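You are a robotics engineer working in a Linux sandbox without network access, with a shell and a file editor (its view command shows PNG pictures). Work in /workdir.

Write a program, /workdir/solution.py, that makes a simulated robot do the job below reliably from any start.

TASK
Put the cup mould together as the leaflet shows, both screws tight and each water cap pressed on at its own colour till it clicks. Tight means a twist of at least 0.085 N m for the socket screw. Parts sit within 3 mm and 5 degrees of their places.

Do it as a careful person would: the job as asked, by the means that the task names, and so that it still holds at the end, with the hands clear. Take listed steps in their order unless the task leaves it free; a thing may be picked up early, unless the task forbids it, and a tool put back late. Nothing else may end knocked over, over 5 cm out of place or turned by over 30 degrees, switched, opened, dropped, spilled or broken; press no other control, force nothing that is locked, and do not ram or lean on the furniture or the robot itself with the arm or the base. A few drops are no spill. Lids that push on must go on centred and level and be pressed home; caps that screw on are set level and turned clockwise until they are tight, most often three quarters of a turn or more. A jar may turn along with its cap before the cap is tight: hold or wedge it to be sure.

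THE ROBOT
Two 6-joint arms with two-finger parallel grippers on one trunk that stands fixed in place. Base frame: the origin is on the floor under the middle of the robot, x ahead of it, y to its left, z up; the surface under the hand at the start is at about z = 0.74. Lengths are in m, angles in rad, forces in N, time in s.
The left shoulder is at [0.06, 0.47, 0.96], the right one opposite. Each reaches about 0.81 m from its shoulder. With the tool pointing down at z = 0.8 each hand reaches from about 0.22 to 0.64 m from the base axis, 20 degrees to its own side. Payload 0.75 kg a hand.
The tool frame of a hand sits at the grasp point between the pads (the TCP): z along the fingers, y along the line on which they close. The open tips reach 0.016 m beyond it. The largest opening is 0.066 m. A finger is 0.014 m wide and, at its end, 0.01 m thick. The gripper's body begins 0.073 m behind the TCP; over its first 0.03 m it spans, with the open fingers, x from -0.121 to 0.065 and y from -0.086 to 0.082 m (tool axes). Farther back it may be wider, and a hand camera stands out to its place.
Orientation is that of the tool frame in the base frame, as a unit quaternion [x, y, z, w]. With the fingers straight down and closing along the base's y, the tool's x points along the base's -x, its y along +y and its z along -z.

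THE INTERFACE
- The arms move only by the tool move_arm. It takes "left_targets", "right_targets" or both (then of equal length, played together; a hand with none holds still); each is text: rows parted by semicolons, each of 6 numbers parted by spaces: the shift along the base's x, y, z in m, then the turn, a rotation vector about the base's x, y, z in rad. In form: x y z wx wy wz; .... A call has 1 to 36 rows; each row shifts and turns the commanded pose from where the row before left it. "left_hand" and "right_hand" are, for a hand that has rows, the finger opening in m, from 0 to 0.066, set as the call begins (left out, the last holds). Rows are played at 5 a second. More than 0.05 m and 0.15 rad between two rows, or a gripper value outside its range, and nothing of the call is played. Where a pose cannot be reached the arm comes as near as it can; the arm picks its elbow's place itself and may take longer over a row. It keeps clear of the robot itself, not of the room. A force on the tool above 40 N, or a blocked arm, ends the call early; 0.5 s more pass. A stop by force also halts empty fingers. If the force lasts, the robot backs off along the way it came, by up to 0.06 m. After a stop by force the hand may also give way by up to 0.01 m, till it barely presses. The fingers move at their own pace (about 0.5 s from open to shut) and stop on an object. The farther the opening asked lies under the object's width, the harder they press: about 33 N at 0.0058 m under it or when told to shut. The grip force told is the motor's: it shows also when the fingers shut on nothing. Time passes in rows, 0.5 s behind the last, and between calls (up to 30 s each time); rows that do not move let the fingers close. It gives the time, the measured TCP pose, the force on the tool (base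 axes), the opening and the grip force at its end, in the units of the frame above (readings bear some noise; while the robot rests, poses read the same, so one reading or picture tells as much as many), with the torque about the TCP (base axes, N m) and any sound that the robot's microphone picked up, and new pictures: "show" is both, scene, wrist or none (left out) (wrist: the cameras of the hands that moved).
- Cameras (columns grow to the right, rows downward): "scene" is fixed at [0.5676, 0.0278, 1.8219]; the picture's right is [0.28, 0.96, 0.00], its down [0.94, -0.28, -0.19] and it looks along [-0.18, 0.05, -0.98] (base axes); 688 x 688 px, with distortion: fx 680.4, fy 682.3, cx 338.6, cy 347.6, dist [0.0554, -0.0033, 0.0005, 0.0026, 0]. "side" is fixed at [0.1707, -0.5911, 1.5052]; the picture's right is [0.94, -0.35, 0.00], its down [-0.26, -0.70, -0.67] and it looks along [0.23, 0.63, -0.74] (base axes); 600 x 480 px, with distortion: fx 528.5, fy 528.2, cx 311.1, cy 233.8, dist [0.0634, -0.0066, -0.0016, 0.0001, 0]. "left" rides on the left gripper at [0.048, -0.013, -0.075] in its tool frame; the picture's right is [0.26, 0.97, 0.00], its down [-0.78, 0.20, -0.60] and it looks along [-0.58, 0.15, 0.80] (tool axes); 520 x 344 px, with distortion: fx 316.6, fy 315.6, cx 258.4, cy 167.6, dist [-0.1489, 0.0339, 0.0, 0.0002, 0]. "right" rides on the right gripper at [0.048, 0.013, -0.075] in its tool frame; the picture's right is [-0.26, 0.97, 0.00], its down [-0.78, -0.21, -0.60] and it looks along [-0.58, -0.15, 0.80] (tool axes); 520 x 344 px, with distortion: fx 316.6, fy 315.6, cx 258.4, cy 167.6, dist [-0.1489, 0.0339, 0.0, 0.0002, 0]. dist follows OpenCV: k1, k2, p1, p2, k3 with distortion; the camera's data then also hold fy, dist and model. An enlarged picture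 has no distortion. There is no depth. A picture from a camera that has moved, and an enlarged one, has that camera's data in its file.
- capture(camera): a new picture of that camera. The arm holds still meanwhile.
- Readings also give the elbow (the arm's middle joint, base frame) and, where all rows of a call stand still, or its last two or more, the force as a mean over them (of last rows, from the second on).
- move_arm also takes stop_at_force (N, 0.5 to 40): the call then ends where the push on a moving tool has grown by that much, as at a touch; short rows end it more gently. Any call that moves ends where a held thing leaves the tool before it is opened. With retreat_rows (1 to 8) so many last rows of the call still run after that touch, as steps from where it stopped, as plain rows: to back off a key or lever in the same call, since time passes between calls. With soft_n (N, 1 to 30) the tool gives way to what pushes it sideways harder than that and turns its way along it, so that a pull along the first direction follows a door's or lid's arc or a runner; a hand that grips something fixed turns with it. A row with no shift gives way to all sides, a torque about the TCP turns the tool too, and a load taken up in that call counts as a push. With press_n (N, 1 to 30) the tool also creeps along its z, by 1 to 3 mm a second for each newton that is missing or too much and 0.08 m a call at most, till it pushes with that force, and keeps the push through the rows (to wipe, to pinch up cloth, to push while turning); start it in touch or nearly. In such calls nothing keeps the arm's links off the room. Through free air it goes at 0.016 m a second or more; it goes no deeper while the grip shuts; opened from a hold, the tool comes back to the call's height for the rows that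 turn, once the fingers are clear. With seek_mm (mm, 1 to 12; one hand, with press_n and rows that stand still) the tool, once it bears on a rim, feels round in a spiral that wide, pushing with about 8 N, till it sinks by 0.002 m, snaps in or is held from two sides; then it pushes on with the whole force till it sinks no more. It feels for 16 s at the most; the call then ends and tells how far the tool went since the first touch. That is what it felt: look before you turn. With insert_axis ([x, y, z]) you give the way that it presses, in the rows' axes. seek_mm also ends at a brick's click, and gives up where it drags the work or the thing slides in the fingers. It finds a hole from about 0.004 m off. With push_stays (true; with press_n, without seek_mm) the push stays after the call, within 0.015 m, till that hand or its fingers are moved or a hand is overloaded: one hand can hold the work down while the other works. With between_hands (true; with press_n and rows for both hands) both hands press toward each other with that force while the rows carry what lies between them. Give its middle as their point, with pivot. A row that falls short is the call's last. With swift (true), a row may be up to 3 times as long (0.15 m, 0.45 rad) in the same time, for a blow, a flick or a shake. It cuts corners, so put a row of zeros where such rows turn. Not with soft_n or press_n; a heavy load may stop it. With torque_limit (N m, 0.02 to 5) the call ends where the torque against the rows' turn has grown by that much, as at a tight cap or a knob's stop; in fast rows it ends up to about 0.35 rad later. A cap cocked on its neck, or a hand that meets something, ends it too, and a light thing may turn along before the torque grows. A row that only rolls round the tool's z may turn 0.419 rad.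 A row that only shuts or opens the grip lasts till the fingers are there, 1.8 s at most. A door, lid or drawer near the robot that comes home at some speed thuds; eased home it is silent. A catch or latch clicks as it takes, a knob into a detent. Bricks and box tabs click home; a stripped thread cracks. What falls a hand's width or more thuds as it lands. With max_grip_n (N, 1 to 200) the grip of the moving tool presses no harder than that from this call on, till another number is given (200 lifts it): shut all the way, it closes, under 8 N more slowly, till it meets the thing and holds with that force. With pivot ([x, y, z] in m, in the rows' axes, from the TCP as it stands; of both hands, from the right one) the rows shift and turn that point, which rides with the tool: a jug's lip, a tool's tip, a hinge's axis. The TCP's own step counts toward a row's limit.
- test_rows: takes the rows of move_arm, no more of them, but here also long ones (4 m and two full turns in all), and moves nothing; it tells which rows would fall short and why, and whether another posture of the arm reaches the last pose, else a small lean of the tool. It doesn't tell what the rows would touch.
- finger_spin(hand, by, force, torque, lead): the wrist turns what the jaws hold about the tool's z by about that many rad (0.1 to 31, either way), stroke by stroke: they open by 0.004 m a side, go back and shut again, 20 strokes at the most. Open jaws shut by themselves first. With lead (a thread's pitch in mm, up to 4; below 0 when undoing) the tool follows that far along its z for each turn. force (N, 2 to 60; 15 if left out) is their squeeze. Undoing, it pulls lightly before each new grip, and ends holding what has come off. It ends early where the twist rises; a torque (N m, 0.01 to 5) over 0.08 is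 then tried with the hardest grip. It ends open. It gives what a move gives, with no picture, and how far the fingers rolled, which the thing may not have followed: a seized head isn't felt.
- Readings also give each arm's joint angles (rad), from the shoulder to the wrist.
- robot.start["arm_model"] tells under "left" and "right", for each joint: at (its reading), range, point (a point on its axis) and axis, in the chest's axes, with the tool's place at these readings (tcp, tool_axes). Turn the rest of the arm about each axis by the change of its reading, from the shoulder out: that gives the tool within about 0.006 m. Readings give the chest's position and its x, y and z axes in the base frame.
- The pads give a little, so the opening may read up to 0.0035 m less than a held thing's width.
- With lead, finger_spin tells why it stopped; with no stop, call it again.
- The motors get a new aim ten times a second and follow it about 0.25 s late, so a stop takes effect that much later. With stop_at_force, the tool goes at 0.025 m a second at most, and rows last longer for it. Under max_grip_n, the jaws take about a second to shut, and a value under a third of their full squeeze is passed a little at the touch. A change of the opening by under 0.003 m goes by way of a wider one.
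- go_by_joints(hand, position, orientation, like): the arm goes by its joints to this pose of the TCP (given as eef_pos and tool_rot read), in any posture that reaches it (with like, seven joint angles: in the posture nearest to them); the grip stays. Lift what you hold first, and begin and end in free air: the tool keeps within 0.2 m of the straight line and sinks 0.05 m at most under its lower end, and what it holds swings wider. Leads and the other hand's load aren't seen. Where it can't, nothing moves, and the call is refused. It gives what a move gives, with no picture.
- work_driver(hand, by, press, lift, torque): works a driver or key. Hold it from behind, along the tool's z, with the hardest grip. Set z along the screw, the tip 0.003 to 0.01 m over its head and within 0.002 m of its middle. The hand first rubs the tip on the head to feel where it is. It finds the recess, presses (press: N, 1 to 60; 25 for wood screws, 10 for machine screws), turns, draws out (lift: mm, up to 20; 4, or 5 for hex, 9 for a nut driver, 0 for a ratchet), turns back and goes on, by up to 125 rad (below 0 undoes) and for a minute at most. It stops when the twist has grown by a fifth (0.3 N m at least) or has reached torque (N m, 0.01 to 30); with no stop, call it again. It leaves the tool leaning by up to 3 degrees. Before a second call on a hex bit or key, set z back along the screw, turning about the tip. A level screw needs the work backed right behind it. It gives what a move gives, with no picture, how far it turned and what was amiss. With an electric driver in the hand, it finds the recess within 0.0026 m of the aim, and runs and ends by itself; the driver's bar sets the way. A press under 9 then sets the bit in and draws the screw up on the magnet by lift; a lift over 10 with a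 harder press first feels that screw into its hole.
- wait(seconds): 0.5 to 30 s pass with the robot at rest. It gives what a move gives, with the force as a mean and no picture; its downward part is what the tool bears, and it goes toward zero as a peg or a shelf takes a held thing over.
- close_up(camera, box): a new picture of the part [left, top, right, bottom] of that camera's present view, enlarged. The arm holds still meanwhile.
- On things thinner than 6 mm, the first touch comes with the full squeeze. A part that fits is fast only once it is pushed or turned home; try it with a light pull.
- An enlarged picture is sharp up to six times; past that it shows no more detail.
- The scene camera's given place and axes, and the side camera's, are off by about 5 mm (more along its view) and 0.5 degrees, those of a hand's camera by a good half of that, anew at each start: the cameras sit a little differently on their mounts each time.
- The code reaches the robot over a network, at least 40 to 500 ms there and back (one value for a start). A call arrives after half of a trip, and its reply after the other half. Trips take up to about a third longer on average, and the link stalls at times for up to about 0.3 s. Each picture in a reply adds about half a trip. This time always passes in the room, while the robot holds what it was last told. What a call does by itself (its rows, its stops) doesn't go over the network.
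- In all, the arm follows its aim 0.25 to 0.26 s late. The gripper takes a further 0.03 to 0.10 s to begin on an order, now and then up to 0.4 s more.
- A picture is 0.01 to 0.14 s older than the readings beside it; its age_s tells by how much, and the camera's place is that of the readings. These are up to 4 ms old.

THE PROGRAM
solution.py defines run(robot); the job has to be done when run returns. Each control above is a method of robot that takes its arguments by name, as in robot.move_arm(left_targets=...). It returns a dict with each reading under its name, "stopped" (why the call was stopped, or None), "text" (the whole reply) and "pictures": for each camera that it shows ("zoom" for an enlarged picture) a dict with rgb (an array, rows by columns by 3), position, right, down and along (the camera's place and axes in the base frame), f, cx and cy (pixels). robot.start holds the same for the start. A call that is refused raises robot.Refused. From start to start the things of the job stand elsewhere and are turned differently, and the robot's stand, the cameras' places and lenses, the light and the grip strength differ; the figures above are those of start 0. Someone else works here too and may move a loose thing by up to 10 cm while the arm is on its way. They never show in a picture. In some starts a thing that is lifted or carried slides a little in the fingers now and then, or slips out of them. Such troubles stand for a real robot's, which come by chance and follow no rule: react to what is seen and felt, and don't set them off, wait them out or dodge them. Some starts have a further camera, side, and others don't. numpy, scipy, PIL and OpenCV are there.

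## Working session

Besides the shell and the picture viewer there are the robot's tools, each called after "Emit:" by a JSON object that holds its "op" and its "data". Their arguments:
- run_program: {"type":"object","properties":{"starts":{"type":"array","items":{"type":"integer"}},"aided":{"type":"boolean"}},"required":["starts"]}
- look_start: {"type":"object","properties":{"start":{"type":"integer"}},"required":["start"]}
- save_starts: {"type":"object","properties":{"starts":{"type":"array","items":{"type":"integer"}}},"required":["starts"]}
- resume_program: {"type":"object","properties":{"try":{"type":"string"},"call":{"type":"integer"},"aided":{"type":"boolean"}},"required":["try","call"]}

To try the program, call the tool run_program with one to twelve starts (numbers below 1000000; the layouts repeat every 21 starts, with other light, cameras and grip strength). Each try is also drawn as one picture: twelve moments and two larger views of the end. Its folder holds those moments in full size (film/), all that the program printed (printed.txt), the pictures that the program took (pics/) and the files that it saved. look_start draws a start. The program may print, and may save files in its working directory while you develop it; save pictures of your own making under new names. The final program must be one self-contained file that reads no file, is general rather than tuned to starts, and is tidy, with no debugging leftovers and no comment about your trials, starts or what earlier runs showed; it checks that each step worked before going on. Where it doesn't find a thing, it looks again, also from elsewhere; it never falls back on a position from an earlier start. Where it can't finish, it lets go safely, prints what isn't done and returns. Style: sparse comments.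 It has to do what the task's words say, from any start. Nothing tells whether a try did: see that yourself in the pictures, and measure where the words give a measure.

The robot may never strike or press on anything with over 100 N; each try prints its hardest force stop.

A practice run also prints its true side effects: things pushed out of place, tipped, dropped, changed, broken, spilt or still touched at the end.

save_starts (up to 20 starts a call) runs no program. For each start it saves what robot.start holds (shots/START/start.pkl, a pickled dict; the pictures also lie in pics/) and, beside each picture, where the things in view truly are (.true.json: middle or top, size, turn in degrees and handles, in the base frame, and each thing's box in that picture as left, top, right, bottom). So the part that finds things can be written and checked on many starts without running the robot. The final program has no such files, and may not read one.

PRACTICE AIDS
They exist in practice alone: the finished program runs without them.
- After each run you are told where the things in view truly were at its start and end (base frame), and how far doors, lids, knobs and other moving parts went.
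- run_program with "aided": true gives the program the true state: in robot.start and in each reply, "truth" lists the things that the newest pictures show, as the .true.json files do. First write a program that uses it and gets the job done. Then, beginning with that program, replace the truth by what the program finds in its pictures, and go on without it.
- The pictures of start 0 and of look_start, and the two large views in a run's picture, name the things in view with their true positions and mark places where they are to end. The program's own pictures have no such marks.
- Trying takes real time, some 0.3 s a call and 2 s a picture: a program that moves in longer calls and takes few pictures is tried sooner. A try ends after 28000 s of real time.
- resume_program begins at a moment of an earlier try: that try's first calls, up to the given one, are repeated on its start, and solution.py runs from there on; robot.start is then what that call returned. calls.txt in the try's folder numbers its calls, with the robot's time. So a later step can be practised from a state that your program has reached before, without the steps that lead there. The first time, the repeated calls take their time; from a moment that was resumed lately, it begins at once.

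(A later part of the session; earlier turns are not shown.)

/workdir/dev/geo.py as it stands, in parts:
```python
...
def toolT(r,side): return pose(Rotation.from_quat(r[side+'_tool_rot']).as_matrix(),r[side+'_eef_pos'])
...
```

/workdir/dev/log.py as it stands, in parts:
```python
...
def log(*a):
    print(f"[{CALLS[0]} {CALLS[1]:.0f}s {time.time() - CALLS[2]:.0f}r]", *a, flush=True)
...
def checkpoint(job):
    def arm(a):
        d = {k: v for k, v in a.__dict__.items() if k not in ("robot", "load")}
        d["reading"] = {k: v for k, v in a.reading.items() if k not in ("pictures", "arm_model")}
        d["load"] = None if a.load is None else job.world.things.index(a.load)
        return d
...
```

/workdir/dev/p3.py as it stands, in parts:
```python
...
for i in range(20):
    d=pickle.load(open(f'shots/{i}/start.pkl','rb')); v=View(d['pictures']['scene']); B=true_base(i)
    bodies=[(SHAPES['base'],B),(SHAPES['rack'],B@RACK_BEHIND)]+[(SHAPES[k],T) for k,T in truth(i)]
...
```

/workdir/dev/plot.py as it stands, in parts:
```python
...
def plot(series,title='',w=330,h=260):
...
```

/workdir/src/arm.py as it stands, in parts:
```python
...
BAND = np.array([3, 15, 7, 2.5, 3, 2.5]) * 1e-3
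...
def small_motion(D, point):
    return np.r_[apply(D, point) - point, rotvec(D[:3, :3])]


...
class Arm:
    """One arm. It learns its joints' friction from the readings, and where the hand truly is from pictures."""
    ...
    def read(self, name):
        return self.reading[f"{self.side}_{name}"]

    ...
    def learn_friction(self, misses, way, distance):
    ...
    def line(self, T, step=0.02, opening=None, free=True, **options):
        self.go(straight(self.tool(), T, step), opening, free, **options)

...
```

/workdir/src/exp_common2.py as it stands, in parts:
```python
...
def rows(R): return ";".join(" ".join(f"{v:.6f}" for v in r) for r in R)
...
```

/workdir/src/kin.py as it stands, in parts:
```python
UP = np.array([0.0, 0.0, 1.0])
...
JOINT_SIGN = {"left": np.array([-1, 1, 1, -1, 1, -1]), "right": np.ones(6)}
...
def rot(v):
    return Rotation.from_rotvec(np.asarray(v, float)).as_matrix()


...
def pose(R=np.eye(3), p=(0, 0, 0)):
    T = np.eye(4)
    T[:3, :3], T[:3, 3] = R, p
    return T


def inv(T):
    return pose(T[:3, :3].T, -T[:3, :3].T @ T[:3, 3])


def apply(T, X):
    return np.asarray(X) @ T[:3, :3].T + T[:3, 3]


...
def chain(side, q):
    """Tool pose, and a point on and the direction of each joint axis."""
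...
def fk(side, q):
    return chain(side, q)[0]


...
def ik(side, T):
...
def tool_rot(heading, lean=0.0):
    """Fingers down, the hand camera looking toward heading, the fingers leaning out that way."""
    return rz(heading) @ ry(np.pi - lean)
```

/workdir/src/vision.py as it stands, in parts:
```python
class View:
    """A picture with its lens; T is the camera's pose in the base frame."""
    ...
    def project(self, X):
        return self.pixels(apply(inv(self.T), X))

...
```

```bash
cd /workdir && cut -c1-150 runs/010_start3/calls.txt | sed -n '1,3p;34,42p;118,125p'; cat > dev/l1.py <<'EOF'
import pickle,sys,numpy as np
np.set_printoptions(precision=1,suppress=True,linewidth=220,floatmode='fixed')
L=pickle.load(open(sys.argv[1],'rb'))
f=lambda a:' '.join(f'{v*1e3:6.1f}' if abs(v)<1 else '   big' for v in a)
for side,free,start,last,way,cmd,q,band,n in L[int(sys.argv[2]):int(sys.argv[3])]:
    print(side[0],int(free),f'{n:2d}','want',f(last-start),'| miss',f(q-last),'| band',f(band))
EOF
python3 dev/l1.py runs/010_start3/log.pkl 8 80
```

```text
1 7.2 s move_arm
2 15.2 s move_arm
3 15.4 s capture
34 111.8 s move_arm
35 112.2 s capture
36 135.2 s move_arm
37 135.5 s capture
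38 137.6 s move_arm
39 139.4 s move_arm
40 140.6 s move_arm
41 142.0 s move_arm
42 143.6 s move_arm
118 271.6 s move_arm
119 273.5 s move_arm
120 275.5 s move_arm
121 275.8 s capture
r 1 26 want    big  140.1   81.3  -11.9 -219.7  142.5 | miss  -10.9    7.9    0.7    2.9    1.7   -6.5 | band    1.0   13.0    7.8    4.0    5.5    0.8
r 1 13 want  499.4  656.9 -929.1   -6.1  211.9  -37.0 | miss   -1.4   17.1  -13.9    6.1   10.1  -10.0 | band    5.2    9.7    7.7    4.5    5.8    3.1
r 1 12 want -219.0  -96.2  151.9  119.2 -114.7 -951.0 | miss  -12.0   16.2   -8.9   22.8   12.7  -13.0 | band    5.6    5.8    2.1    5.5    1.8    0.8
r 1 20 want  412.2  165.3 -298.3 -269.7  121.5    big | miss    8.8   10.7  -20.7  -20.3   34.5    4.9 | band    1.0   12.3    5.2    0.8    5.8    0.8
r 1 12 want -120.5 -630.6    big   62.3 -712.4 -785.7 | miss   -3.5   -9.4   -6.3   16.7   13.4  -15.3 | band    0.9    9.0    2.1    0.8    0.9    0.8
r 1 12 want -357.1  123.3  182.4  137.3  -30.5 -506.0 | miss    1.1  -22.3    2.6    7.7   13.5    0.0 | band    0.9    5.7    4.3    0.8    5.1    0.8
r 1  3 want    7.7  133.4    4.4    5.1 -132.6   -8.0 | miss   -4.7   -6.4    5.6    9.9   -0.4  -11.0 | band    0.9   14.4    3.7    0.8    7.5    0.8
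r 1  4 want    7.3   63.3   -7.9   -0.6  -54.5    3.1 | miss   -5.3    2.7   -1.1   12.6    4.5  -17.1 | band    1.8   15.8    6.1    0.8    7.4    0.8
r 1  1 want    5.7    7.6    0.0  -10.7  -13.5   15.4 | miss   -1.7    1.4   -1.0   -2.3    2.5    0.6 | band    2.6   15.3    5.8    5.6    7.5    6.2
r 1  3 want   -0.6  -76.9   -9.2  -16.0   85.7   17.5 | miss   -3.4   -3.1    2.2    2.0    7.3  -10.5 | band    2.8   15.2    5.8    5.2    7.5    6.1
r 1 15 want  204.0  659.7    big  -84.2  606.1  362.7 | miss    2.0   14.3    6.2  -11.8   -8.1    0.3 | band    1.5   13.8    6.2    5.5    4.6    6.2
r 1  1 want   -3.0   -7.1    0.0   14.2   -5.4   -2.8 | miss   -2.0    7.1    0.0    3.8    2.4   -4.2 | band    1.1   10.4    4.6    3.2    3.0    6.2
r 1  1 want    0.0    0.0  -10.0    1.9    6.1   -4.4 | miss    0.0    0.0   -4.0   -0.9    2.9   -0.6 | band    0.9   13.5    4.6    1.9    3.3    5.7
r 1  1 want    0.0    0.0    0.0    0.0    2.0    9.8 | miss    0.0    0.0   -4.0    2.0   -2.0    4.2 | band    0.9   13.5    2.9    2.1    2.3    5.6
r 1  1 want    0.0    0.0    8.2   -2.3   -4.2  -10.5 | miss    0.0    0.0   -8.2    0.3    0.2    4.5 | band    0.9   13.5    2.9    2.1    2.7    4.2
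r 1  1 want    0.0    0.0    8.0    0.0    0.0   -7.7 | miss    0.0    0.0    1.0    0.0   -3.0    2.7 | band    0.9   13.5    5.0    2.1    2.7    4.7
r 1  1 want    0.0    0.0    0.0    0.0    3.7   -4.6 | miss    0.0   -2.0    5.0    0.0   -3.7   -0.4 | band    0.9   13.5    4.8    2.1    2.7    5.0
r 1  1 want    0.0    0.0    0.0    0.0   -5.3   -7.3 | miss    0.0    0.0    0.0   -3.0   -0.7    4.3 | band    0.9   13.5    4.8    2.1    3.3    5.0
r 1  1 want    0.0    0.0    0.0    2.1    0.0    7.0 | miss    0.0    0.0    0.0   -2.1   -1.0    3.0 | band    0.9   13.5    4.8    2.1    3.2    5.3
r 0  4 want    3.3   -0.5   26.9   -6.2  -35.5    7.1 | miss   -1.3    0.5   -3.9    4.2    5.5   -5.1 | band    0.9   13.5    4.8    2.5    3.2    4.6
r 0  4 want    1.5   16.5   10.4   -4.3  -29.1    5.2 | miss   -0.5   -0.5   12.6    3.3  -12.9   -5.2 | band    0.9   13.5    4.8    2.5    3.2    4.6
r 1  4 want    0.0  -81.0   17.3    0.0   63.7    0.0 | miss    0.0    8.0   -2.3   -2.0   -0.7    0.0 | band    0.9   13.5    4.8    2.5    3.2    4.6
r 1 25 want -698.0 -808.3    big  640.5 -448.3    big | miss   -5.0  -17.7  -23.2   -8.5   59.3   23.7 | band    0.9   15.4    5.2    2.5    3.3    4.6
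r 1  3 want   57.9  145.5   33.7  152.5 -183.7 -145.4 | miss   -8.9   -5.5    4.3   -6.5   24.7    4.4 | band    2.0   19.8   10.3    4.2    7.5    6.2
r 1  4 want   34.0   70.3   -6.0   98.4  -75.3  -83.8 | miss   -3.0   -2.3   -4.0   -0.4    5.3   -0.2 | band    3.5   20.8    9.6    5.2    7.5    6.2
r 1  1 want    7.3   15.3    0.0    8.8   -9.7   -6.2 | miss   -0.3    2.7   -2.0    9.2    6.7  -11.8 | band    3.9   21.2    7.8    5.2    7.5    6.2
r 1  3 want    0.0  -96.5   -6.7 -130.6   70.0  150.7 | miss    0.0  -26.5    1.7   -8.4   16.0    6.3 | band    3.9   20.9    7.8    4.4    7.5    5.2
r 1 19 want  642.6  733.8    big -603.7  373.1    big | miss    3.4   20.2    6.8  -11.3   -0.1    3.4 | band    3.9    8.8    8.2    1.1    1.4    2.8
r 1  3 want   -4.0   29.5   29.3   23.8  -85.0  -22.6 | miss   -3.0   -1.5   -3.3   -2.8   10.0    5.6 | band    3.2    4.5    6.4    3.6    1.3    3.5
r 1  1 want    0.0    0.0   10.4   18.4  -18.1  -33.0 | miss    0.0    0.0    7.6   -4.4   -5.9    3.0 | band    1.8    4.8    7.0    4.0    2.7    4.3
r 1  1 want    0.0    0.0   -7.2    5.4    4.8   -3.7 | miss    0.0    0.0    5.2   -5.4   -3.8    3.7 | band    1.8    4.8    6.1    4.4    2.1    4.5
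r 1  1 want    0.0    0.0   -5.6    5.5    5.1   -4.2 | miss    0.0    2.0   -4.4   -5.5    0.9    6.2 | band    1.8    4.8    8.4    4.8    3.6    4.8
r 1  1 want    0.0    0.0    0.0    4.9    3.9   -6.2 | miss    0.0    0.0   -4.0    2.1    3.1   -4.8 | band    1.8    4.8    7.4    5.2    3.4    5.2
r 1  1 want    0.0    0.0    3.9   -1.9    0.0    0.0 | miss    0.0    0.0    0.1    1.9    0.0    0.0 | band    1.8    4.8    7.4    5.1    2.9    4.9
r 1  1 want    0.0    0.0    0.0   -2.1    0.0    0.0 | miss   -2.0    2.0    0.0    2.1    0.0    0.0 | band    1.8    4.8    7.4    5.8    2.9    4.9
r 1  1 want    0.0    0.0    0.0    0.0   -2.4    0.0 | miss    0.0    3.0   -4.0   -3.0    5.4    0.0 | band    1.8    4.8    7.4    6.2    2.9    4.9
r 1  1 want    0.0    0.0    0.0    2.6   -2.4    0.0 | miss    0.0    0.0    0.0   -2.6    2.4    6.0 | band    1.8    4.8    7.4    6.2    3.8    4.9
r 0  4 want    4.5   10.6    4.2  -11.7  -19.1   22.8 | miss    0.5   -1.6    0.8   -1.3   -4.9   -0.8 | band    1.8    4.8    7.4    6.2    4.1    4.9
r 0  5 want    0.0   19.1    3.9    4.5  -17.2   -3.9 | miss    0.0    1.9    3.1    4.5   -5.8   -1.1 | band    1.8    4.8    7.4    6.2    4.1    4.9
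r 0  2 want    0.0    9.6   -1.1   -2.5   -7.8   -1.8 | miss    2.0   -2.6   -5.9   -7.5    5.8   -3.2 | band    1.8    4.8    7.4    6.2    4.1    4.9
r 1  4 want   -8.8 -115.1   93.2    0.7   22.9   -6.1 | miss    1.8   19.1   -4.2   -0.7    0.1   -0.9 | band    1.8    4.8    7.4    6.2    4.1    4.9
r 1 12 want -297.3 -145.3  262.8  -67.2  118.6 -204.2 | miss   -0.7  -13.7   -4.8   16.2    8.4  -10.8 | band    2.2   13.1    8.1    6.2    4.1    4.8
r 1  3 want    6.7   86.4   -3.8  -11.1  -75.6    9.3 | miss   -1.7   -6.4    1.8    3.1   -4.4   -4.3 | band    2.5   17.4    9.0    3.9    5.5    3.4
r 1  4 want    4.4   44.8  -12.2   -1.0  -23.8    3.6 | miss   -2.4   -2.8    3.2    1.0   -8.2   -3.6 | band    2.8   18.6    9.6    4.7    5.0    5.1
r 1  1 want    3.3    0.0   15.3    0.0  -22.1    2.2 | miss   -1.3    2.0    9.7    0.0    0.1   -2.2 | band    3.1   19.0   10.2    4.8    4.2    5.9
r 1  1 want    0.0    0.0  -13.7    3.9    4.6   -1.7 | miss    1.0    0.0    6.7   11.1    0.4   -8.3 | band    3.2   19.0    7.5    4.8    4.2    6.2
r 1  1 want    0.0    0.0   -6.7  -13.9    0.0   11.0 | miss    0.0    2.0   -5.3    1.9    5.0    6.0 | band    3.2   19.0    8.8    2.6    4.1    4.3
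r 1  3 want    0.0  -47.9   -3.1   -4.1   50.8    6.1 | miss    0.0    1.9   -8.9    1.1    5.2   -1.1 | band    3.2   19.0    8.0    2.9    4.1    3.5
r 1 14 want  266.0   95.9 -371.8  -94.4  257.9  599.7 | miss    5.0   23.1  -30.2  -17.6   21.1    8.3 | band    3.2   19.8    6.8    3.0    3.2    3.6
r 1  4 want   -5.8   17.0   56.0   20.9  -87.1   -9.2 | miss    1.8   -1.0    2.0  -11.9    5.1    3.2 | band    2.3   13.8   14.0    0.8    7.0    2.3
r 1  1 want    0.0    0.0    0.0    7.9   -6.0    0.0 | miss    0.0    0.0    7.0   -2.9   -2.0    0.0 | band    2.9   14.0   13.7    4.0    7.5    3.1
r 1  1 want    0.0    0.0    0.0    3.1   -8.0   -2.2 | miss   -2.0    0.0    9.0    1.9   -5.0   -0.8 | band    2.9   14.0   13.7    4.5    7.3    3.1
r 1  1 want    0.0    0.0  -10.0    2.7    7.9   -2.0 | miss    0.0    0.0   -6.0   -2.7    8.1    2.0 | band    2.9   14.0   13.7    4.2    7.0    3.0
r 1  1 want    0.0    0.0    5.9    2.6   -8.0   -1.8 | miss    0.0    0.0   13.1    1.4  -11.0    1.8 | band    2.9   14.0   11.4    4.5    4.6    3.3
r 1  1 want    0.0   14.8  -43.2    0.0   43.5   -5.3 | miss    0.0   -5.8   -0.8    0.0    1.5    5.3 | band    2.9   14.0    8.5    4.4    3.5    3.4
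r 1  1 want    0.0    0.0   11.9    0.0  -12.7  -11.6 | miss    0.0    0.0    4.1    0.0   -1.3    6.6 | band    2.9   14.9    8.3    4.4    3.2    3.9
r 1  1 want    0.0    0.0   -4.6    0.0    0.0   -4.1 | miss    0.0    3.0   -4.4    0.0    2.0   -1.9 | band    2.9   14.9    7.5    4.4    3.0    4.4
r 1  1 want    0.0    0.0    0.0    0.0    1.5    3.7 | miss    0.0    0.0    0.0    1.0   -1.5    3.3 | band    2.9   14.9    6.7    4.4    3.0    4.3
r 0  4 want    0.5   21.5  -15.3   -2.6    5.6    2.3 | miss    1.5   -3.5    7.3   -7.4   -7.6    4.7 | band    2.9   14.9    6.7    4.4    3.2    3.5
r 0  3 want   -0.8   15.9   -3.6    7.4   -8.4   -4.6 | miss    0.8   -7.9    4.6   -2.4   -5.6    1.6 | band    2.9   14.9    6.7    4.4    3.2    3.5
r 1  5 want    0.0  -78.5   14.2    0.0   64.3    0.0 | miss   -2.0    7.5   -9.2    4.0    5.7   -2.0 | band    2.9   14.9    6.7    4.4    3.2    3.5
```

```bash
cd /workdir && sed -n '/^def run/,$p' runs/006_start9/solution.py; head -70 runs/006_start9/printed.txt | cut -c1-200; ls runs/006_start9 runs/007_start9;  sed -n '/^def run/,$p' runs/007_start9/solution.py; cat dev/plot.py
```

```text
def run(robot):
    out={}
    for side,sg in (('right',-1),('left',1)):
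        A=XArm(robot,side); log=[]
        def rec(tag): log.append((tag,ik(side,A.cmd),ik(side,A.T()),A.q(),A.tau(),A.last['t']))
        p=np.array([0.45,sg*0.08,0.87]); T=pose(tool_rot(head(side,p),rad(20)),p)
        A.go(T); rec('go'); q0=ik(side,T); q=q0.copy()
        for s in [1]*10+[-1]*20+[1]*20+[-1]*10:
            q=q+s*np.array([1.5,2,2,3,3,3])*1e-3
            A.path([fk(side,q)]); rec('tri')
        rng=np.random.default_rng(0)
        for k in range(6):
            q=q0+rng.normal(0,0.04,6); A.go(fk(side,q)); rec('move')
            A.path([A.cmd]*5); rec('wait')
            amp=np.array([.008,.015,.018,.02,.02,.02]); n=12
            A.path([fk(side,q+amp*(1-i/n)*(1,1,-1,-1)[i%4]) for i in range(n)]+[fk(side,q)]); rec('dither')
        out[side]=log
        A.go(pose(tool_rot(0),[0.3,sg*0.4,1.0]))
    pickle.dump(out,open('fr.pkl','wb'))
runs/006_start9:
calls.txt
film
film.png
fr.pkl
pics
printed.txt
solution.py

runs/007_start9:
calls.txt
film
film.png
fr.pkl
pics
printed.txt
solution.py
def run(robot):
    out={}
    for side,sg in (('right',-1),('left',1)):
        a=A(robot,side); rng=np.random.default_rng(1)
        p=np.array([0.45,sg*0.12,0.9]); a.absolute(pose(tool_rot(head(side,p),0.35),p))
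        for k in range(8):
            p=np.array([0.45,sg*0.12,0.88])+rng.uniform(-1,1,3)*[.05,.06,.02]; T=pose(tool_rot(head(side,p)+rng.uniform(-.3,.3),rng.uniform(.3,.45)),p)
            goal=ik(side,T); txt=''
            for it in range(5):
                a.step(goal,7 if it==0 else 1); txt+=str((fk(side,a.q)-T)[:3,3]*1e3)+' '
            print(txt,(a.q-goal)*1e3)
            txt='   down '
            for it in range(5):
                T=pose(T[:3,:3],T[:3,3]-[0,0,.004]); a.step(ik(side,T),2); txt+=str((fk(side,a.q)-T)[:3,3]*1e3)+' '
            print(txt)
        print(a.edge[1]*1e3,a.edge[-1]*1e3)
        a.absolute(a.aim)
        a.absolute(pose(tool_rot(0),[0.25,sg*0.45,1.05])); out[side]=a.log
    pickle.dump(out,open('fr.pkl','wb'))
import numpy as np,cv2
def plot(series,title='',w=330,h=260):
    im=np.full((h,w,3),255,np.uint8); X=np.concatenate([np.asarray(s[0],float) for s in series]); Y=np.concatenate([np.asarray(s[1],float) for s in series])
    x0,x1,y0,y1=X.min(),X.max()+1e-9,Y.min(),Y.max()+1e-9
    cols=[(200,0,0),(0,0,220),(0,150,0),(0,140,255),(150,0,150),(0,0,0)]
    for s,c in zip(series,cols*5):
        p=np.c_[40+(np.asarray(s[0])-x0)/(x1-x0)*(w-50),h-20-(np.asarray(s[1])-y0)/(y1-y0)*(h-40)].astype(np.int32)
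        cv2.polylines(im,[p],False,c,1,cv2.LINE_AA)
        for a in p: cv2.circle(im,tuple(map(int,a)),2,c,-1)
    for t,p in ((title,(60,12)),(f'{y1:.1f}',(0,24)),(f'{y0:.1f}',(0,h-20)),(f'{x0:.1f}',(35,h-5)),(f'{x1:.1f}',(w-40,h-5))): cv2.putText(im,t,p,0,.4,(0,0,0),1,cv2.LINE_AA)
    return im
```

```bash
cd /workdir && cat > dev/l2.py <<'EOF'
import pickle,numpy as np,cv2
exec(open('dev/plot.py').read())
np.set_printoptions(precision=1,suppress=True,linewidth=200)
D=pickle.load(open('runs/006_start9/fr.pkl','rb')); rows=[]
for side in D:
    L=D[side]; tri=[l for l in L if l[0] in('go','tri')]; c=np.array([l[1] for l in tri]); q=np.array([l[3] for l in tri]); tau=np.array([l[4] for l in tri])
    rows.append(np.hstack([plot([((c[:,j]-c[0,j])*1e3,(q[:,j]-c[0,j])*1e3)],f'{side} q{j}',w=250,h=230) for j in range(6)]))
    rows.append(np.hstack([plot([((c[:,j]-q[:,j])*1e3,tau[:,j])],f'tau{j} vs lag',w=250,h=230) for j in range(6)]))
    for l in L:
        if l[0] in('move','wait','dither'): print(side,l[0],(l[1]-l[3])*1e3,l[4].round(2).tolist())
cv2.imwrite('my/z.png',np.vstack(rows))
EOF
python3 dev/l2.py
```

```text
right move [ 10.4 -12.2  -1.9 -26.8 -12.5  31.5] [-0.12, -0.33, -2.01, -0.08, -1.15, -0.05]
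right wait [ 10.4 -12.2  -3.9 -26.8 -12.5  31.5] [0.4, 0.06, -1.8, 0.03, -1.14, -0.07]
right dither [  6.4  -7.2 -15.9 -28.8  -0.5  31.5] [-0.03, 0.93, 0.05, 0.04, -0.37, 0.03]
right move [  4.6  14.  -24.7 -33.6  -2.   22.7] [-0.23, 0.24, 2.19, -0.03, 1.38, 0.03]
right wait [  4.6  12.  -20.7 -33.6  -2.   22.7] [-0.03, 0.66, 2.37, 0.07, 1.35, 0.04]
right dither [  6.6  -0.  -17.7 -33.6   3.   36.7] [0.3, -0.63, -1.66, 0.02, -0.82, -0.01]
right move [  8.4 -18.7 -23.4 -29.3  -0.8  29.3] [0.11, 2.57, 1.46, 0.02, 0.19, -0.01]
right wait [  8.4 -17.7 -23.4 -29.3  -0.8  29.3] [0.1, 2.23, 1.01, -0.05, -0.01, -0.05]
right dither [  8.4 -10.7 -11.4 -29.3  -7.8  31.3] [0.19, 1.21, 0.88, 0.06, 0.16, -0.02]
right move [  7.9  13.8 -10.7 -27.3  -3.6  30.1] [0.27, -1.36, -1.09, 0.07, -0.32, -0.02]
right wait [  7.9  13.8 -10.7 -29.3  -3.6  30.1] [-0.77, -1.2, -0.59, -0.2, -0.13, -0.02]
right dither [  7.9   1.8 -15.7 -27.3  -7.6  26.1] [0.23, -0.16, -0.07, 0.15, 0.12, 0.07]
right move [  6.5 -15.2 -24.3 -31.9  -1.3  22.8] [0.45, 1.91, 1.06, 0.16, 0.05, 0.03]
right wait [  6.5 -13.2 -22.3 -27.9  -2.3  22.8] [-0.58, 1.32, 0.71, -0.05, -0.0, 0.08]
right dither [  4.5  -8.2 -12.3 -29.9  -8.3  25.8] [-0.27, 0.33, -1.3, 0.01, -0.9, 0.06]
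right move [ 12.  -18.3  -0.9 -25.4 -10.4  31.2] [-0.27, 1.3, -0.57, -0.07, -0.88, -0.01]
right wait [ 10.  -18.3  -0.9 -29.4 -10.4  30.2] [-0.23, 0.38, -2.15, -0.11, -1.53, -0.05]
right dither [  8.   -8.3 -12.9 -30.4  -3.4  26.2] [-0.25, 0.91, 0.51, -0.03, -0.01, 0.03]
left move [ -5.4 -15.2  -0.9  27.2 -11.5 -23.5] [0.02, -0.18, -2.15, 0.08, -1.31, 0.06]
left wait [ -5.4 -15.2  -0.9  27.2 -11.5 -23.5] [-0.47, 0.6, -1.38, -0.06, -1.01, 0.04]
left dither [ -7.4  -8.2  -8.9  25.2   1.5 -25.5] [-0.41, 0.43, -1.5, -0.02, -1.04, 0.06]
left move [ -5.2  12.  -22.7  17.4  -2.  -24.3] [-0.55, 0.63, 2.12, -0.05, 1.32, 0.06]
left wait [ -5.2  12.  -22.7  22.4  -1.  -24.3] [-0.01, 0.0, 1.96, 0.1, 1.34, 0.04]
left dither [ -3.2  -4.  -10.7  21.4   1.  -19.3] [-0.18, -0.86, -1.57, -0.02, -0.73, 0.02]
left move [ -4.4 -20.7 -18.4  21.7   1.2 -19.7] [-0.13, 2.61, 1.64, -0.02, 0.25, -0.01]
left wait [ -4.4 -20.7 -16.4  21.7  -2.8 -17.7] [-0.02, 1.62, 0.89, 0.02, 0.03, 0.0]
left dither [ -7.4 -11.7 -11.4  19.7  -2.8 -22.7] [0.21, 1.21, 0.84, 0.11, 0.1, 0.02]
left move [ -5.9  13.8  -8.7  28.7  -3.6 -23.9] [-0.13, -1.61, -1.46, -0.08, -0.47, -0.04]
left wait [ -5.9  13.8 -10.7  26.7  -3.6 -23.9] [0.14, -0.95, -0.75, -0.06, -0.19, -0.06]
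left dither [ -4.9  -2.2 -10.7  31.7  -3.6 -30.9] [0.0, -0.48, -0.98, 0.12, -0.41, 0.06]
left move [ -0.3 -20.2 -17.3  15.1  -1.3 -24.2] [-0.33, 1.84, 1.01, 0.03, 0.07, 0.04]
left wait [ -0.3 -19.2 -17.3  15.1  -1.3 -19.2] [-0.71, 1.35, 0.28, -0.06, -0.2, 0.1]
left dither [ -7.3 -10.2  -8.3  26.1   0.7 -24.2] [0.1, -0.3, -1.3, 0.03, -0.78, 0.03]
left move [ -1.8 -17.3  -4.9  24.6  -0.4 -18.8] [0.29, 0.25, -1.96, 0.01, -1.56, -0.05]
left wait [ -3.8 -17.3  -4.9  24.6  -5.4 -22.8] [-0.65, 0.87, -1.02, -0.18, -1.04, -0.03]
left dither [ -5.8  -8.3 -11.9  23.6  -3.4 -25.8] [-0.36, 0.24, -0.72, -0.03, -0.49, 0.05]
```

View /workdir/my/z.png

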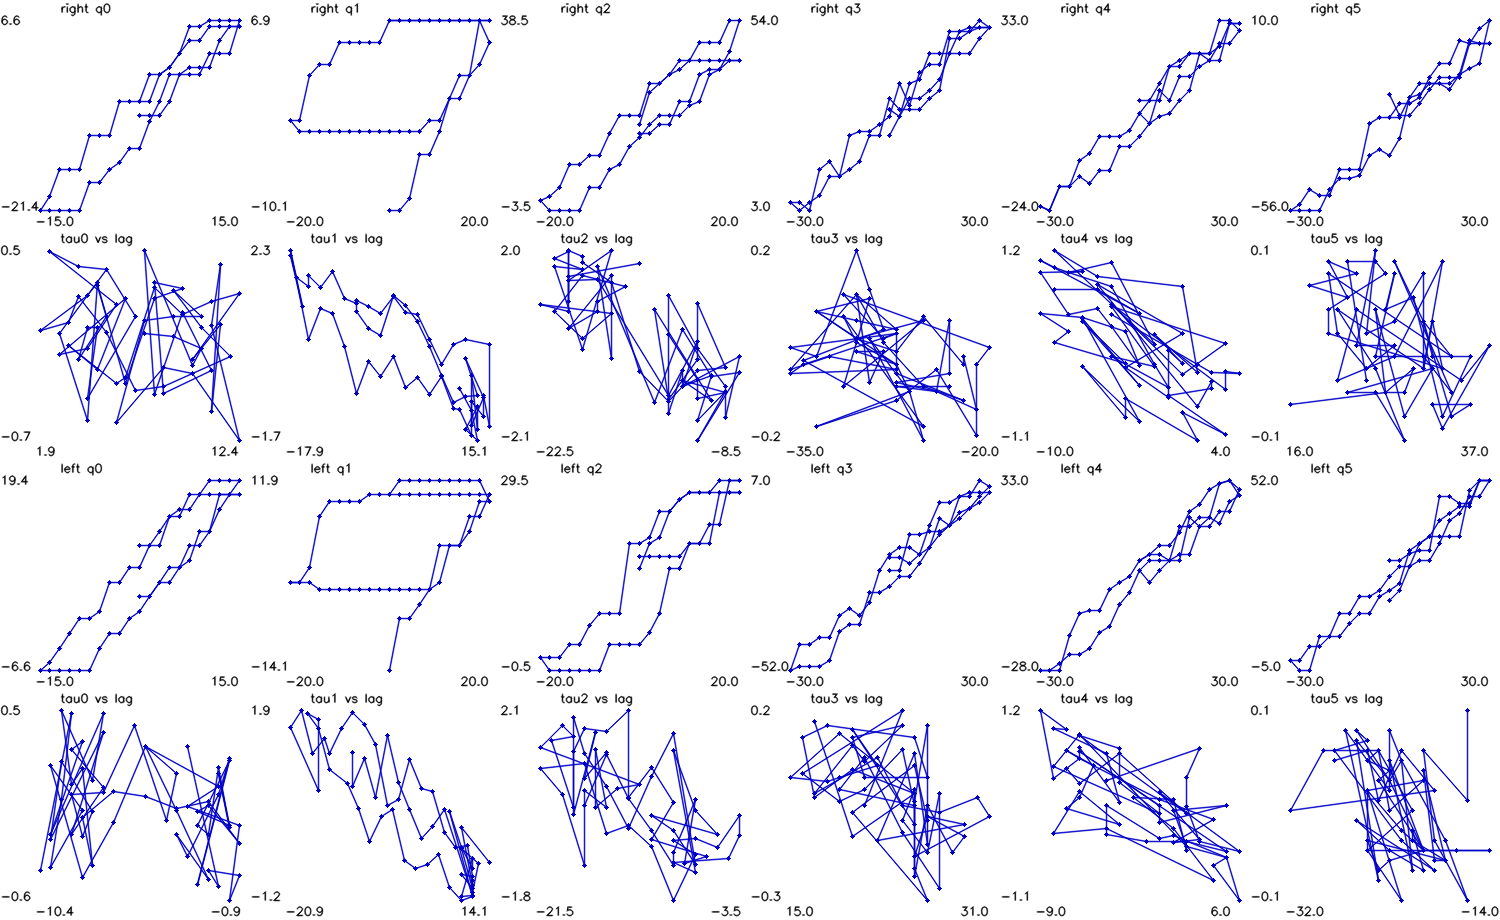

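```bash
cd /workdir && cat > dev/l3.py <<'EOF'
exec(open('dev/geo.py').read())
from scipy.optimize import least_squares
L=pickle.load(open('runs/010_start3/log.pkl','rb'))
class R: pass
r=R(); r.start=pickle.load(open('shots/3/start.pkl','rb'))
def grav(side,q):
    T,P,A=chain(side,q); com=[(P[1]+P[2])/2,(P[2]+P[3])/2,T[:3,3]-.12*T[:3,2]]; m=[.8,.7,1.2]; first=[1,2,5]
    return np.array([sum(mm*np.cross(c-P[j],-UP)@A[j] for c,mm,f in zip(com,m,first) if j<=f) for j in range(6)])*9.81
for side in ('left','right'):
    a=Arm(r,side); a.aim=fk(side,[l for l in L if l[0]==side][0][2]); real=a.aim.copy(); data=[]
    for s,free,start,last,way,cmd,q,band,n in L:
        if s!=side: continue
        T=fk(side,cmd); real=pose(T[:3,:3]@a.aim[:3,:3].T@real[:3,:3],real[:3,3]+T[:3,3]-a.aim[:3,3]); a.aim=T
        if free: a.learn_friction(cmd-q-way*band,way,np.linalg.norm(last-start)); data.append((real,q,way,n))
    for real,q,way,n in data:
        if n>2: print(side[0],f'{n:2d}',q.round(2),((ik(side,real)-q-way*BAND)*1e3).round(0),(small_motion(real@inv(fk(side,q+way*BAND)),real[:3,3])*1e3).round(0))
    def res(x,use):
        out=[]
        for real,q,way,n in data:
            T=pose(real[:3,:3]@rot(x[3:6]),real[:3,3]+x[:3])
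            out.append((ik(side,T)-q-way*(BAND+x[6:12])+('g' in use)*x[12:18]*grav(side,q))*(way!=0))
        return np.array(out)
    for use in('','g'):
        x=least_squares(lambda x:np.r_[res(x,use).ravel(),x*.1],np.zeros(18)).x; print(use,(x*1e3).round(1),(res(x,use).std(0)*1e3).round(1))
EOF
python3 dev/l3.py
```

```text
l 31 [ 0.93 -0.29  2.13 -0.01  1.29  0.04] [-10.  13.  -3.  12.  -5. -15.] [ 2.  1. -3.  3. 12.  2.]
l 28 [-0.52 -0.42  2.44  0.    1.12 -0.15] [-14.  30.   2.   6. -19. -19.] [ 1. -3. -7. 11.  9.  2.]
l 14 [-0.95  0.68  1.02  0.    1.42 -0.06] [ -1.  -4. -11.   8.   2.  -3.] [  2.  -1.   5.  -6. -14.   1.]
l 11 [-1.11  0.8   0.79  0.13  1.47 -0.94] [  3.  -2. -23.  -0.  13.  -4.] [  2.  -1.   9. -12.  -5.   8.]
l 19 [-0.72  0.6   1.18 -0.14  1.3   0.88] [ -9. -16.   4.  18. -20.  -9.] [  1.  -3.   7.  -8. -35.  -2.]
l 14 [-1.01  0.09  1.96  0.1   0.7  -0.19] [ -3.   7. -14.  15.   8. -19.] [ 2. -2.  1.  3. -6.  8.]
l 36 [ 0.91 -0.3   2.13  0.05  1.31  0.04] [ -9.  13.   3.  12. -12. -14.] [ 1.  2. -4.  5. 11.  1.]
 [-0.4  0.   3.1 12.  -6.   0.7 -1.1 -6.  -3.2 -3.6 -1.6  0.8  0.   0.   0.   0.   0.   0. ] [2.9 9.7 4.3 2.1 5.  2.4]
g [ -0.4   0.1   7.9  11.5 -16.8   1.4   0.3  -2.3  -4.5  -1.9  -3.1   2.8  -0.    2.4   1.1  36.8  -8.3   0. ] [2.6 2.3 2.6 2.2 2.9 2.3]
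r 35 [-0.94 -0.29  2.13  0.01  1.3  -0.04] [ 15.  15.   6. -12. -19.  18.] [ 3. -1. -6. -5. 10.  0.]
r 26 [ 0.4  -0.14  2.21  0.    1.08  0.1 ] [ 10.   7.   0. -14. -18.  10.] [  3.   1.  -2.  -7. -15.   7.]
r 13 [0.89 0.53 1.26 0.   1.31 0.05] [  5. -14.  11. -19. -16.  10.] [  1.   0.   4.   4. -26.  -0.]
r 12 [ 0.66  0.45  1.41  0.14  1.2  -0.91] [  6. -13.  13. -16. -33.   9.] [  2.   2.   3.   7. -34.  -3.]
r 20 [ 1.08  0.63  1.09 -0.14  1.36  0.97] [ -3.   4. -18.  -3.   7.  -1.] [ 3.  1.  3.  4. -6. -2.]
r 12 [ 0.96 -0.01  2.09 -0.07  0.66  0.17] [  9.  15.  -6. -39. -11.  35.] [  3.   3.  -3.  -8. -18.  -4.]
r 12 [ 0.6   0.09  2.28  0.08  0.64 -0.34] [  3.  15.  -7. -29. -29.  23.] [  7.   2.  -2.  -4. -27.   1.]
r  3 [ 0.61  0.22  2.29  0.09  0.51 -0.36] [  8.  21.  -7. -40. -23.  40.] [  4.   1.  -5. -12. -18.   1.]
r  4 [ 0.61  0.28  2.28  0.11  0.46 -0.37] [ 11.  16.  -7. -47. -26.  50.] [  4.   2.  -4.  -8. -24.   0.]
r  3 [ 0.61  0.21  2.27  0.08  0.54 -0.35] [ 13.  19.  -8. -40. -23.  50.] [  4.   3.  -4. -10. -19.  -6.]
r 15 [ 0.82  0.89  1.   -0.02  1.14  0.01] [  2.   6. -35. -15.   6.   8.] [  6.   5.   7.   8. -25.  -1.]
r  4 [ 0.81  0.83  1.05 -0.01  1.13  0.02] [  6.   2. -27. -20.   4.  12.] [  4.   5.   8.   4. -27.  -0.]
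r 25 [ 0.11  0.    2.46  0.62  0.74 -1.87] [  6.   5.  13.  31. -51. -34.] [  4.   1.  -4.  -3. -37.  -5.]
r  3 [ 0.16  0.14  2.5   0.77  0.58 -2.01] [ 15.  12.   6.  53. -56. -49.] [  6.   2.  -4.  -8. -41.  -5.]
r  4 [ 0.19  0.21  2.49  0.87  0.51 -2.1 ] [ 15.  15.   5.  64. -46. -60.] [  4.   2.  -5.  -6. -32.  -2.]
r  3 [ 0.2   0.11  2.48  0.74  0.59 -1.95] [ 15.  26.   4.  44. -55. -37.] [  5.   2.  -8.  -8. -25.  -8.]
r 19 [ 0.84  0.86  0.99  0.13  0.96 -0.34] [  4.  -4. -28. -27.  -3.  20.] [  7.   5.  13.  12. -37.  -7.]
r  3 [ 0.84  0.89  1.01  0.15  0.89 -0.36] [  7.  -2. -23. -28. -14.  19.] [  6.   7.  10.  14. -40.  -2.]
r  4 [ 0.83  0.84  1.11  0.15  0.86 -0.39] [  5.  -3. -21. -24. -10.  20.] [  5.   5.   9.  12. -33.  -6.]
r 12 [ 0.54  0.68  1.36  0.1   0.99 -0.6 ] [  7.  -2.  -7. -26. -24.  20.] [  6.   3.   3.  -3. -37.  -2.]
r  3 [ 0.54  0.76  1.36  0.09  0.91 -0.6 ] [  9.   3. -12. -26. -17.  23.] [  5.   4.   2.  -5. -31.  -2.]
r  4 [ 0.54  0.8   1.35  0.09  0.87 -0.6 ] [ 10.   3. -14. -27. -11.  27.] [  5.   4.   2.  -6. -27.  -2.]
r  3 [ 0.55  0.76  1.35  0.09  0.92 -0.58] [ 10.  -6.  -8. -29. -19.  24.] [  5.   4.   6.  -2. -38.  -1.]
r 14 [ 0.82  0.88  0.94 -0.03  1.2   0.02] [  4.  -2. -15. -19.  -5.  11.] [  4.   3.   6.   5. -28.  -1.]
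r  4 [ 0.82  0.89  1.   -0.02  1.12  0.02] [  5.  -2. -17. -18.  -5.  14.] [  5.   4.   7.   7. -28.  -2.]
r  5 [ 0.81  0.86  0.98 -0.    1.18  0.01] [  4.  -3. -20. -18.  -1.   7.] [  5.   3.   8.   6. -28.   1.]
 [ -1.8  -1.6   5.9 -18.3  -3.5   3.6  -0.7  -5.9  -1.9   0.7   1.2   1.6   0.    0.    0.    0.    0.    0. ] [2.5 8.8 6.7 3.7 5.  4.7]
g [ -0.4  -0.2   9.9 -16.3 -12.5   2.5  -0.9  -2.9  -1.2   0.1   0.1   1.2   0.    2.2   2.3  19.9   4.3   0. ] [1.9 3.5 5.3 3.2 3.5 4.1]
```

```bash
cd /workdir && cat > dev/l4.py <<'EOF'
exec(open('dev/l3.py').read().split("for side in ('left','right'):")[0])
DATA={}
for side in ('left','right'):
    a=Arm(r,side); a.aim=fk(side,[l for l in L if l[0]==side][0][2]); real=a.aim.copy(); data=[]; print(real)
    for s,free,start,last,way,cmd,q,band,n in L:
        if s!=side: continue
        T=fk(side,cmd); real=pose(T[:3,:3]@a.aim[:3,:3].T@real[:3,:3],real[:3,3]+T[:3,3]-a.aim[:3,3]); a.aim=T
        if free: a.learn_friction(cmd-q-way*band,way,np.linalg.norm(last-start)); data.append((real,q,way,n,grav(side,q)))
    DATA[side]=data
# older data: unfolded commands
for i in (21,23,26,29,31,33):
    d=pickle.load(open(f'runs/008_start{i}/d.pkl','rb'))
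    for side in ('left','right'):
        prev=ik(side,pose(tool_rot((1 if side=='left' else -1)*0.9),[0.2,(1 if side=='left' else -1)*0.66,1.0])); data=[]
        for s,cmd,rr in d['views']:
            if s!=side: continue
            q=np.delete(rr[side+'_joint angles'],2)*JOINT_SIGN[side]; c=ik(side,cmd); data.append((cmd,q,np.sign(c-prev)*(abs(c-prev)>.04),9,grav(side,q))); prev=c
        if len(data)>3: DATA[side+str(i)]=data
keys=list(DATA)
def res(x,use):
    out=[]
    for k,key in enumerate(keys):
        side='left' if 'left' in key else 'right'; y=x[18+9*k:][:9]
        for real,q,way,n,g in DATA[key]:
            T=pose(rot(y[6:9]*('b' in use))@real[:3,:3]@rot(y[3:6]*('t' in use)),real[:3,3]+y[:3])
            out.append((ik(side,T)-q-way*(BAND+x[:6]+('l' in use)*x[12:18]*abs(g))+('g' in use)*x[6:12]*g)*(way!=0))
    return np.array(out)
for use in('t','b','tg','bg','tgl'):
    x=least_squares(lambda x:np.r_[res(x,use).ravel(),x*.1],np.zeros(18+9*len(keys)),method='lm',max_nfev=600).x; print(use,(x[:18]*1e3).round(1),(res(x,use).std(0)*1e3).round(1))
    if 'g' in use and 'l' not in use: print((x[18:].reshape(-1,9)*1e3).round(0))
EOF
time python3 dev/l4.py
```

```text
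[[-0.9999  0.0031 -0.0137  0.3597]
 [ 0.0029  1.      0.0092  0.2119]
 [ 0.0138  0.0091 -0.9999  1.047 ]
 [ 0.      0.      0.      1.    ]]
[[-0.9999 -0.0073 -0.0107  0.328 ]
 [-0.0072  0.9999 -0.0087 -0.13  ]
 [ 0.0107 -0.0086 -0.9999  1.0582]
 [ 0.      0.      0.      1.    ]]
t [-2.8 -6.7 -0.6 -2.5  2.2 -1.1  0.   0.   0.   0.   0.   0.   0.   0.   0.   0.   0.   0. ] [2.8 7.9 6.  4.5 5.1 4.4]
b [-3.2 -6.   1.4 -2.8  1.6 -1.1  0.   0.   0.   0.   0.   0.   0.   0.   0.   0.   0.   0. ] [2.8 9.5 7.5 6.8 8.9 6.3]
tg [-1.9 -2.5 -0.5 -0.3  0.3  0.7  0.   2.1  1.9 18.8  7.7  0.   0.   0.   0.   0.   0.   0. ] [2.6 4.  5.1 3.  4.1 3.6]
[[  0.  -0.   7.  11. -16.   2.   0.   0.   0.]
 [ -1.  -1.   9. -16. -12.   3.   0.   0.   0.]
 [  0.  -1.   7.  11. -10.   0.   0.   0.   0.]
 [ -2.  -2.   5. -19.  -4.   0.   0.   0.   0.]
 [ -1.  -2.   9.  21. -17.  -3.   0.   0.   0.]
 [ -0.   1.   3.  -8. -10.  -1.   0.   0.   0.]
 [  0.  -1.   4.   6. -14.   2.   0.   0.   0.]
 [  0.   0.   6.  14.  -7.   2.   0.   0.   0.]
 [ -0.   1.   8. -18. -11.  -5.   0.   0.   0.]
 [ -1.  -1.   8.  19. -13.   1.   0.   0.   0.]
 [  1.   2.   6.  -7. -17.   1.   0.   0.   0.]
 [  0.  -2.   7.  12. -15.   1.   0.   0.   0.]
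 [  1.   1.   9. -15. -14.  -2.   0.   0.   0.]]
bg [ -3.1  -2.4   1.8  -1.1   0.5  -0.9   0.    1.8   2.1 -23.9 -15.2   0.    0.    0.    0.    0.    0.    0. ] [2.8 6.3 7.3 5.4 8.6 5.7]
[[ -1.   0.   4.   0.   0.   0.  -7.  -1.  -9.]
 [ -2.  -2.   8.   0.   0.   0.  10.  13.   2.]
 [  1.  -1.   7.   0.   0.   0. -14.  -1.  -2.]
 [ -2.  -2.   3.   0.   0.   0.  11.  13.   6.]
 [  0.  -2.   7.   0.   0.   0. -16.   3.  -6.]
 [ -0.   1.   3.   0.   0.   0.  12.  -2.   2.]
 [  1.  -2.   5.   0.   0.   0. -11. -12.  -2.]
 [  0.   0.   6.   0.   0.   0. -16.   5.  -2.]
 [ -1.   1.   7.   0.   0.   0.  18.   6.   6.]
 [ -1.  -1.   7.   0.   0.   0. -18.   7.  -6.]
 [  2.   2.   6.   0.   0.   0.  13. -11.   0.]
 [  1.  -1.   6.   0.   0.   0. -16.  -2.  -2.]
 [  1.   1.   8.   0.   0.   0.  16.   1.   6.]]
tgl [ -2.  -12.3   3.   -1.   -0.5   0.6   0.    2.2   1.9   7.5   6.6   0.    0.    1.3  -0.8  18.    5.9   0. ] [2.5 3.3 5.1 3.  4.  3.6]
real	0m44.657s
user	0m43.779s
sys	0m1.063s
```

```bash
cd /workdir && cat > dev/k5.py <<'EOF'
exec(open('dev/geo.py').read())
ims=[]
for i,side in ((0,'left'),(3,'left'),(7,'left'),(0,'right'),(4,'right'),(9,'left')):
    r=pickle.load(open(f'shots/{i}/start.pkl','rb')); v=View(r['pictures']['scene']); T=toolT(r,side)
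    x,y=np.meshgrid(np.arange(-130,100,.5),np.arange(-110,110,.5)); P=np.stack([x,y,x*0-100],-1)*1e-3
    uv=v.project(apply(T,P)).astype(np.float32); im=cv2.remap(v.rgb,uv[...,0],uv[...,1],cv2.INTER_CUBIC); im=(255*(im/255.)**.6).astype(np.uint8)
    for k in range(-120,100,40): cv2.line(im,(2*(k+130),0),(2*(k+130),519),(255,255,0) if k else (255,0,0),1); cv2.putText(im,str(k),(2*(k+130)-10,432),0,.35,(255,255,255))
    for k in range(-80,100,40): cv2.line(im,(0,2*(k+110)),(599,2*(k+110)),(255,255,0) if k else (255,0,0),1); cv2.putText(im,str(k),(2,2*(k+110)-2),0,.35,(255,255,255))
    ims.append(im)
cv2.imwrite('my/z.png',np.vstack([np.hstack(ims[i:i+3]) for i in(0,3)])[...,::-1])
EOF
python3 dev/k5.py
```

```text
(no output)
```

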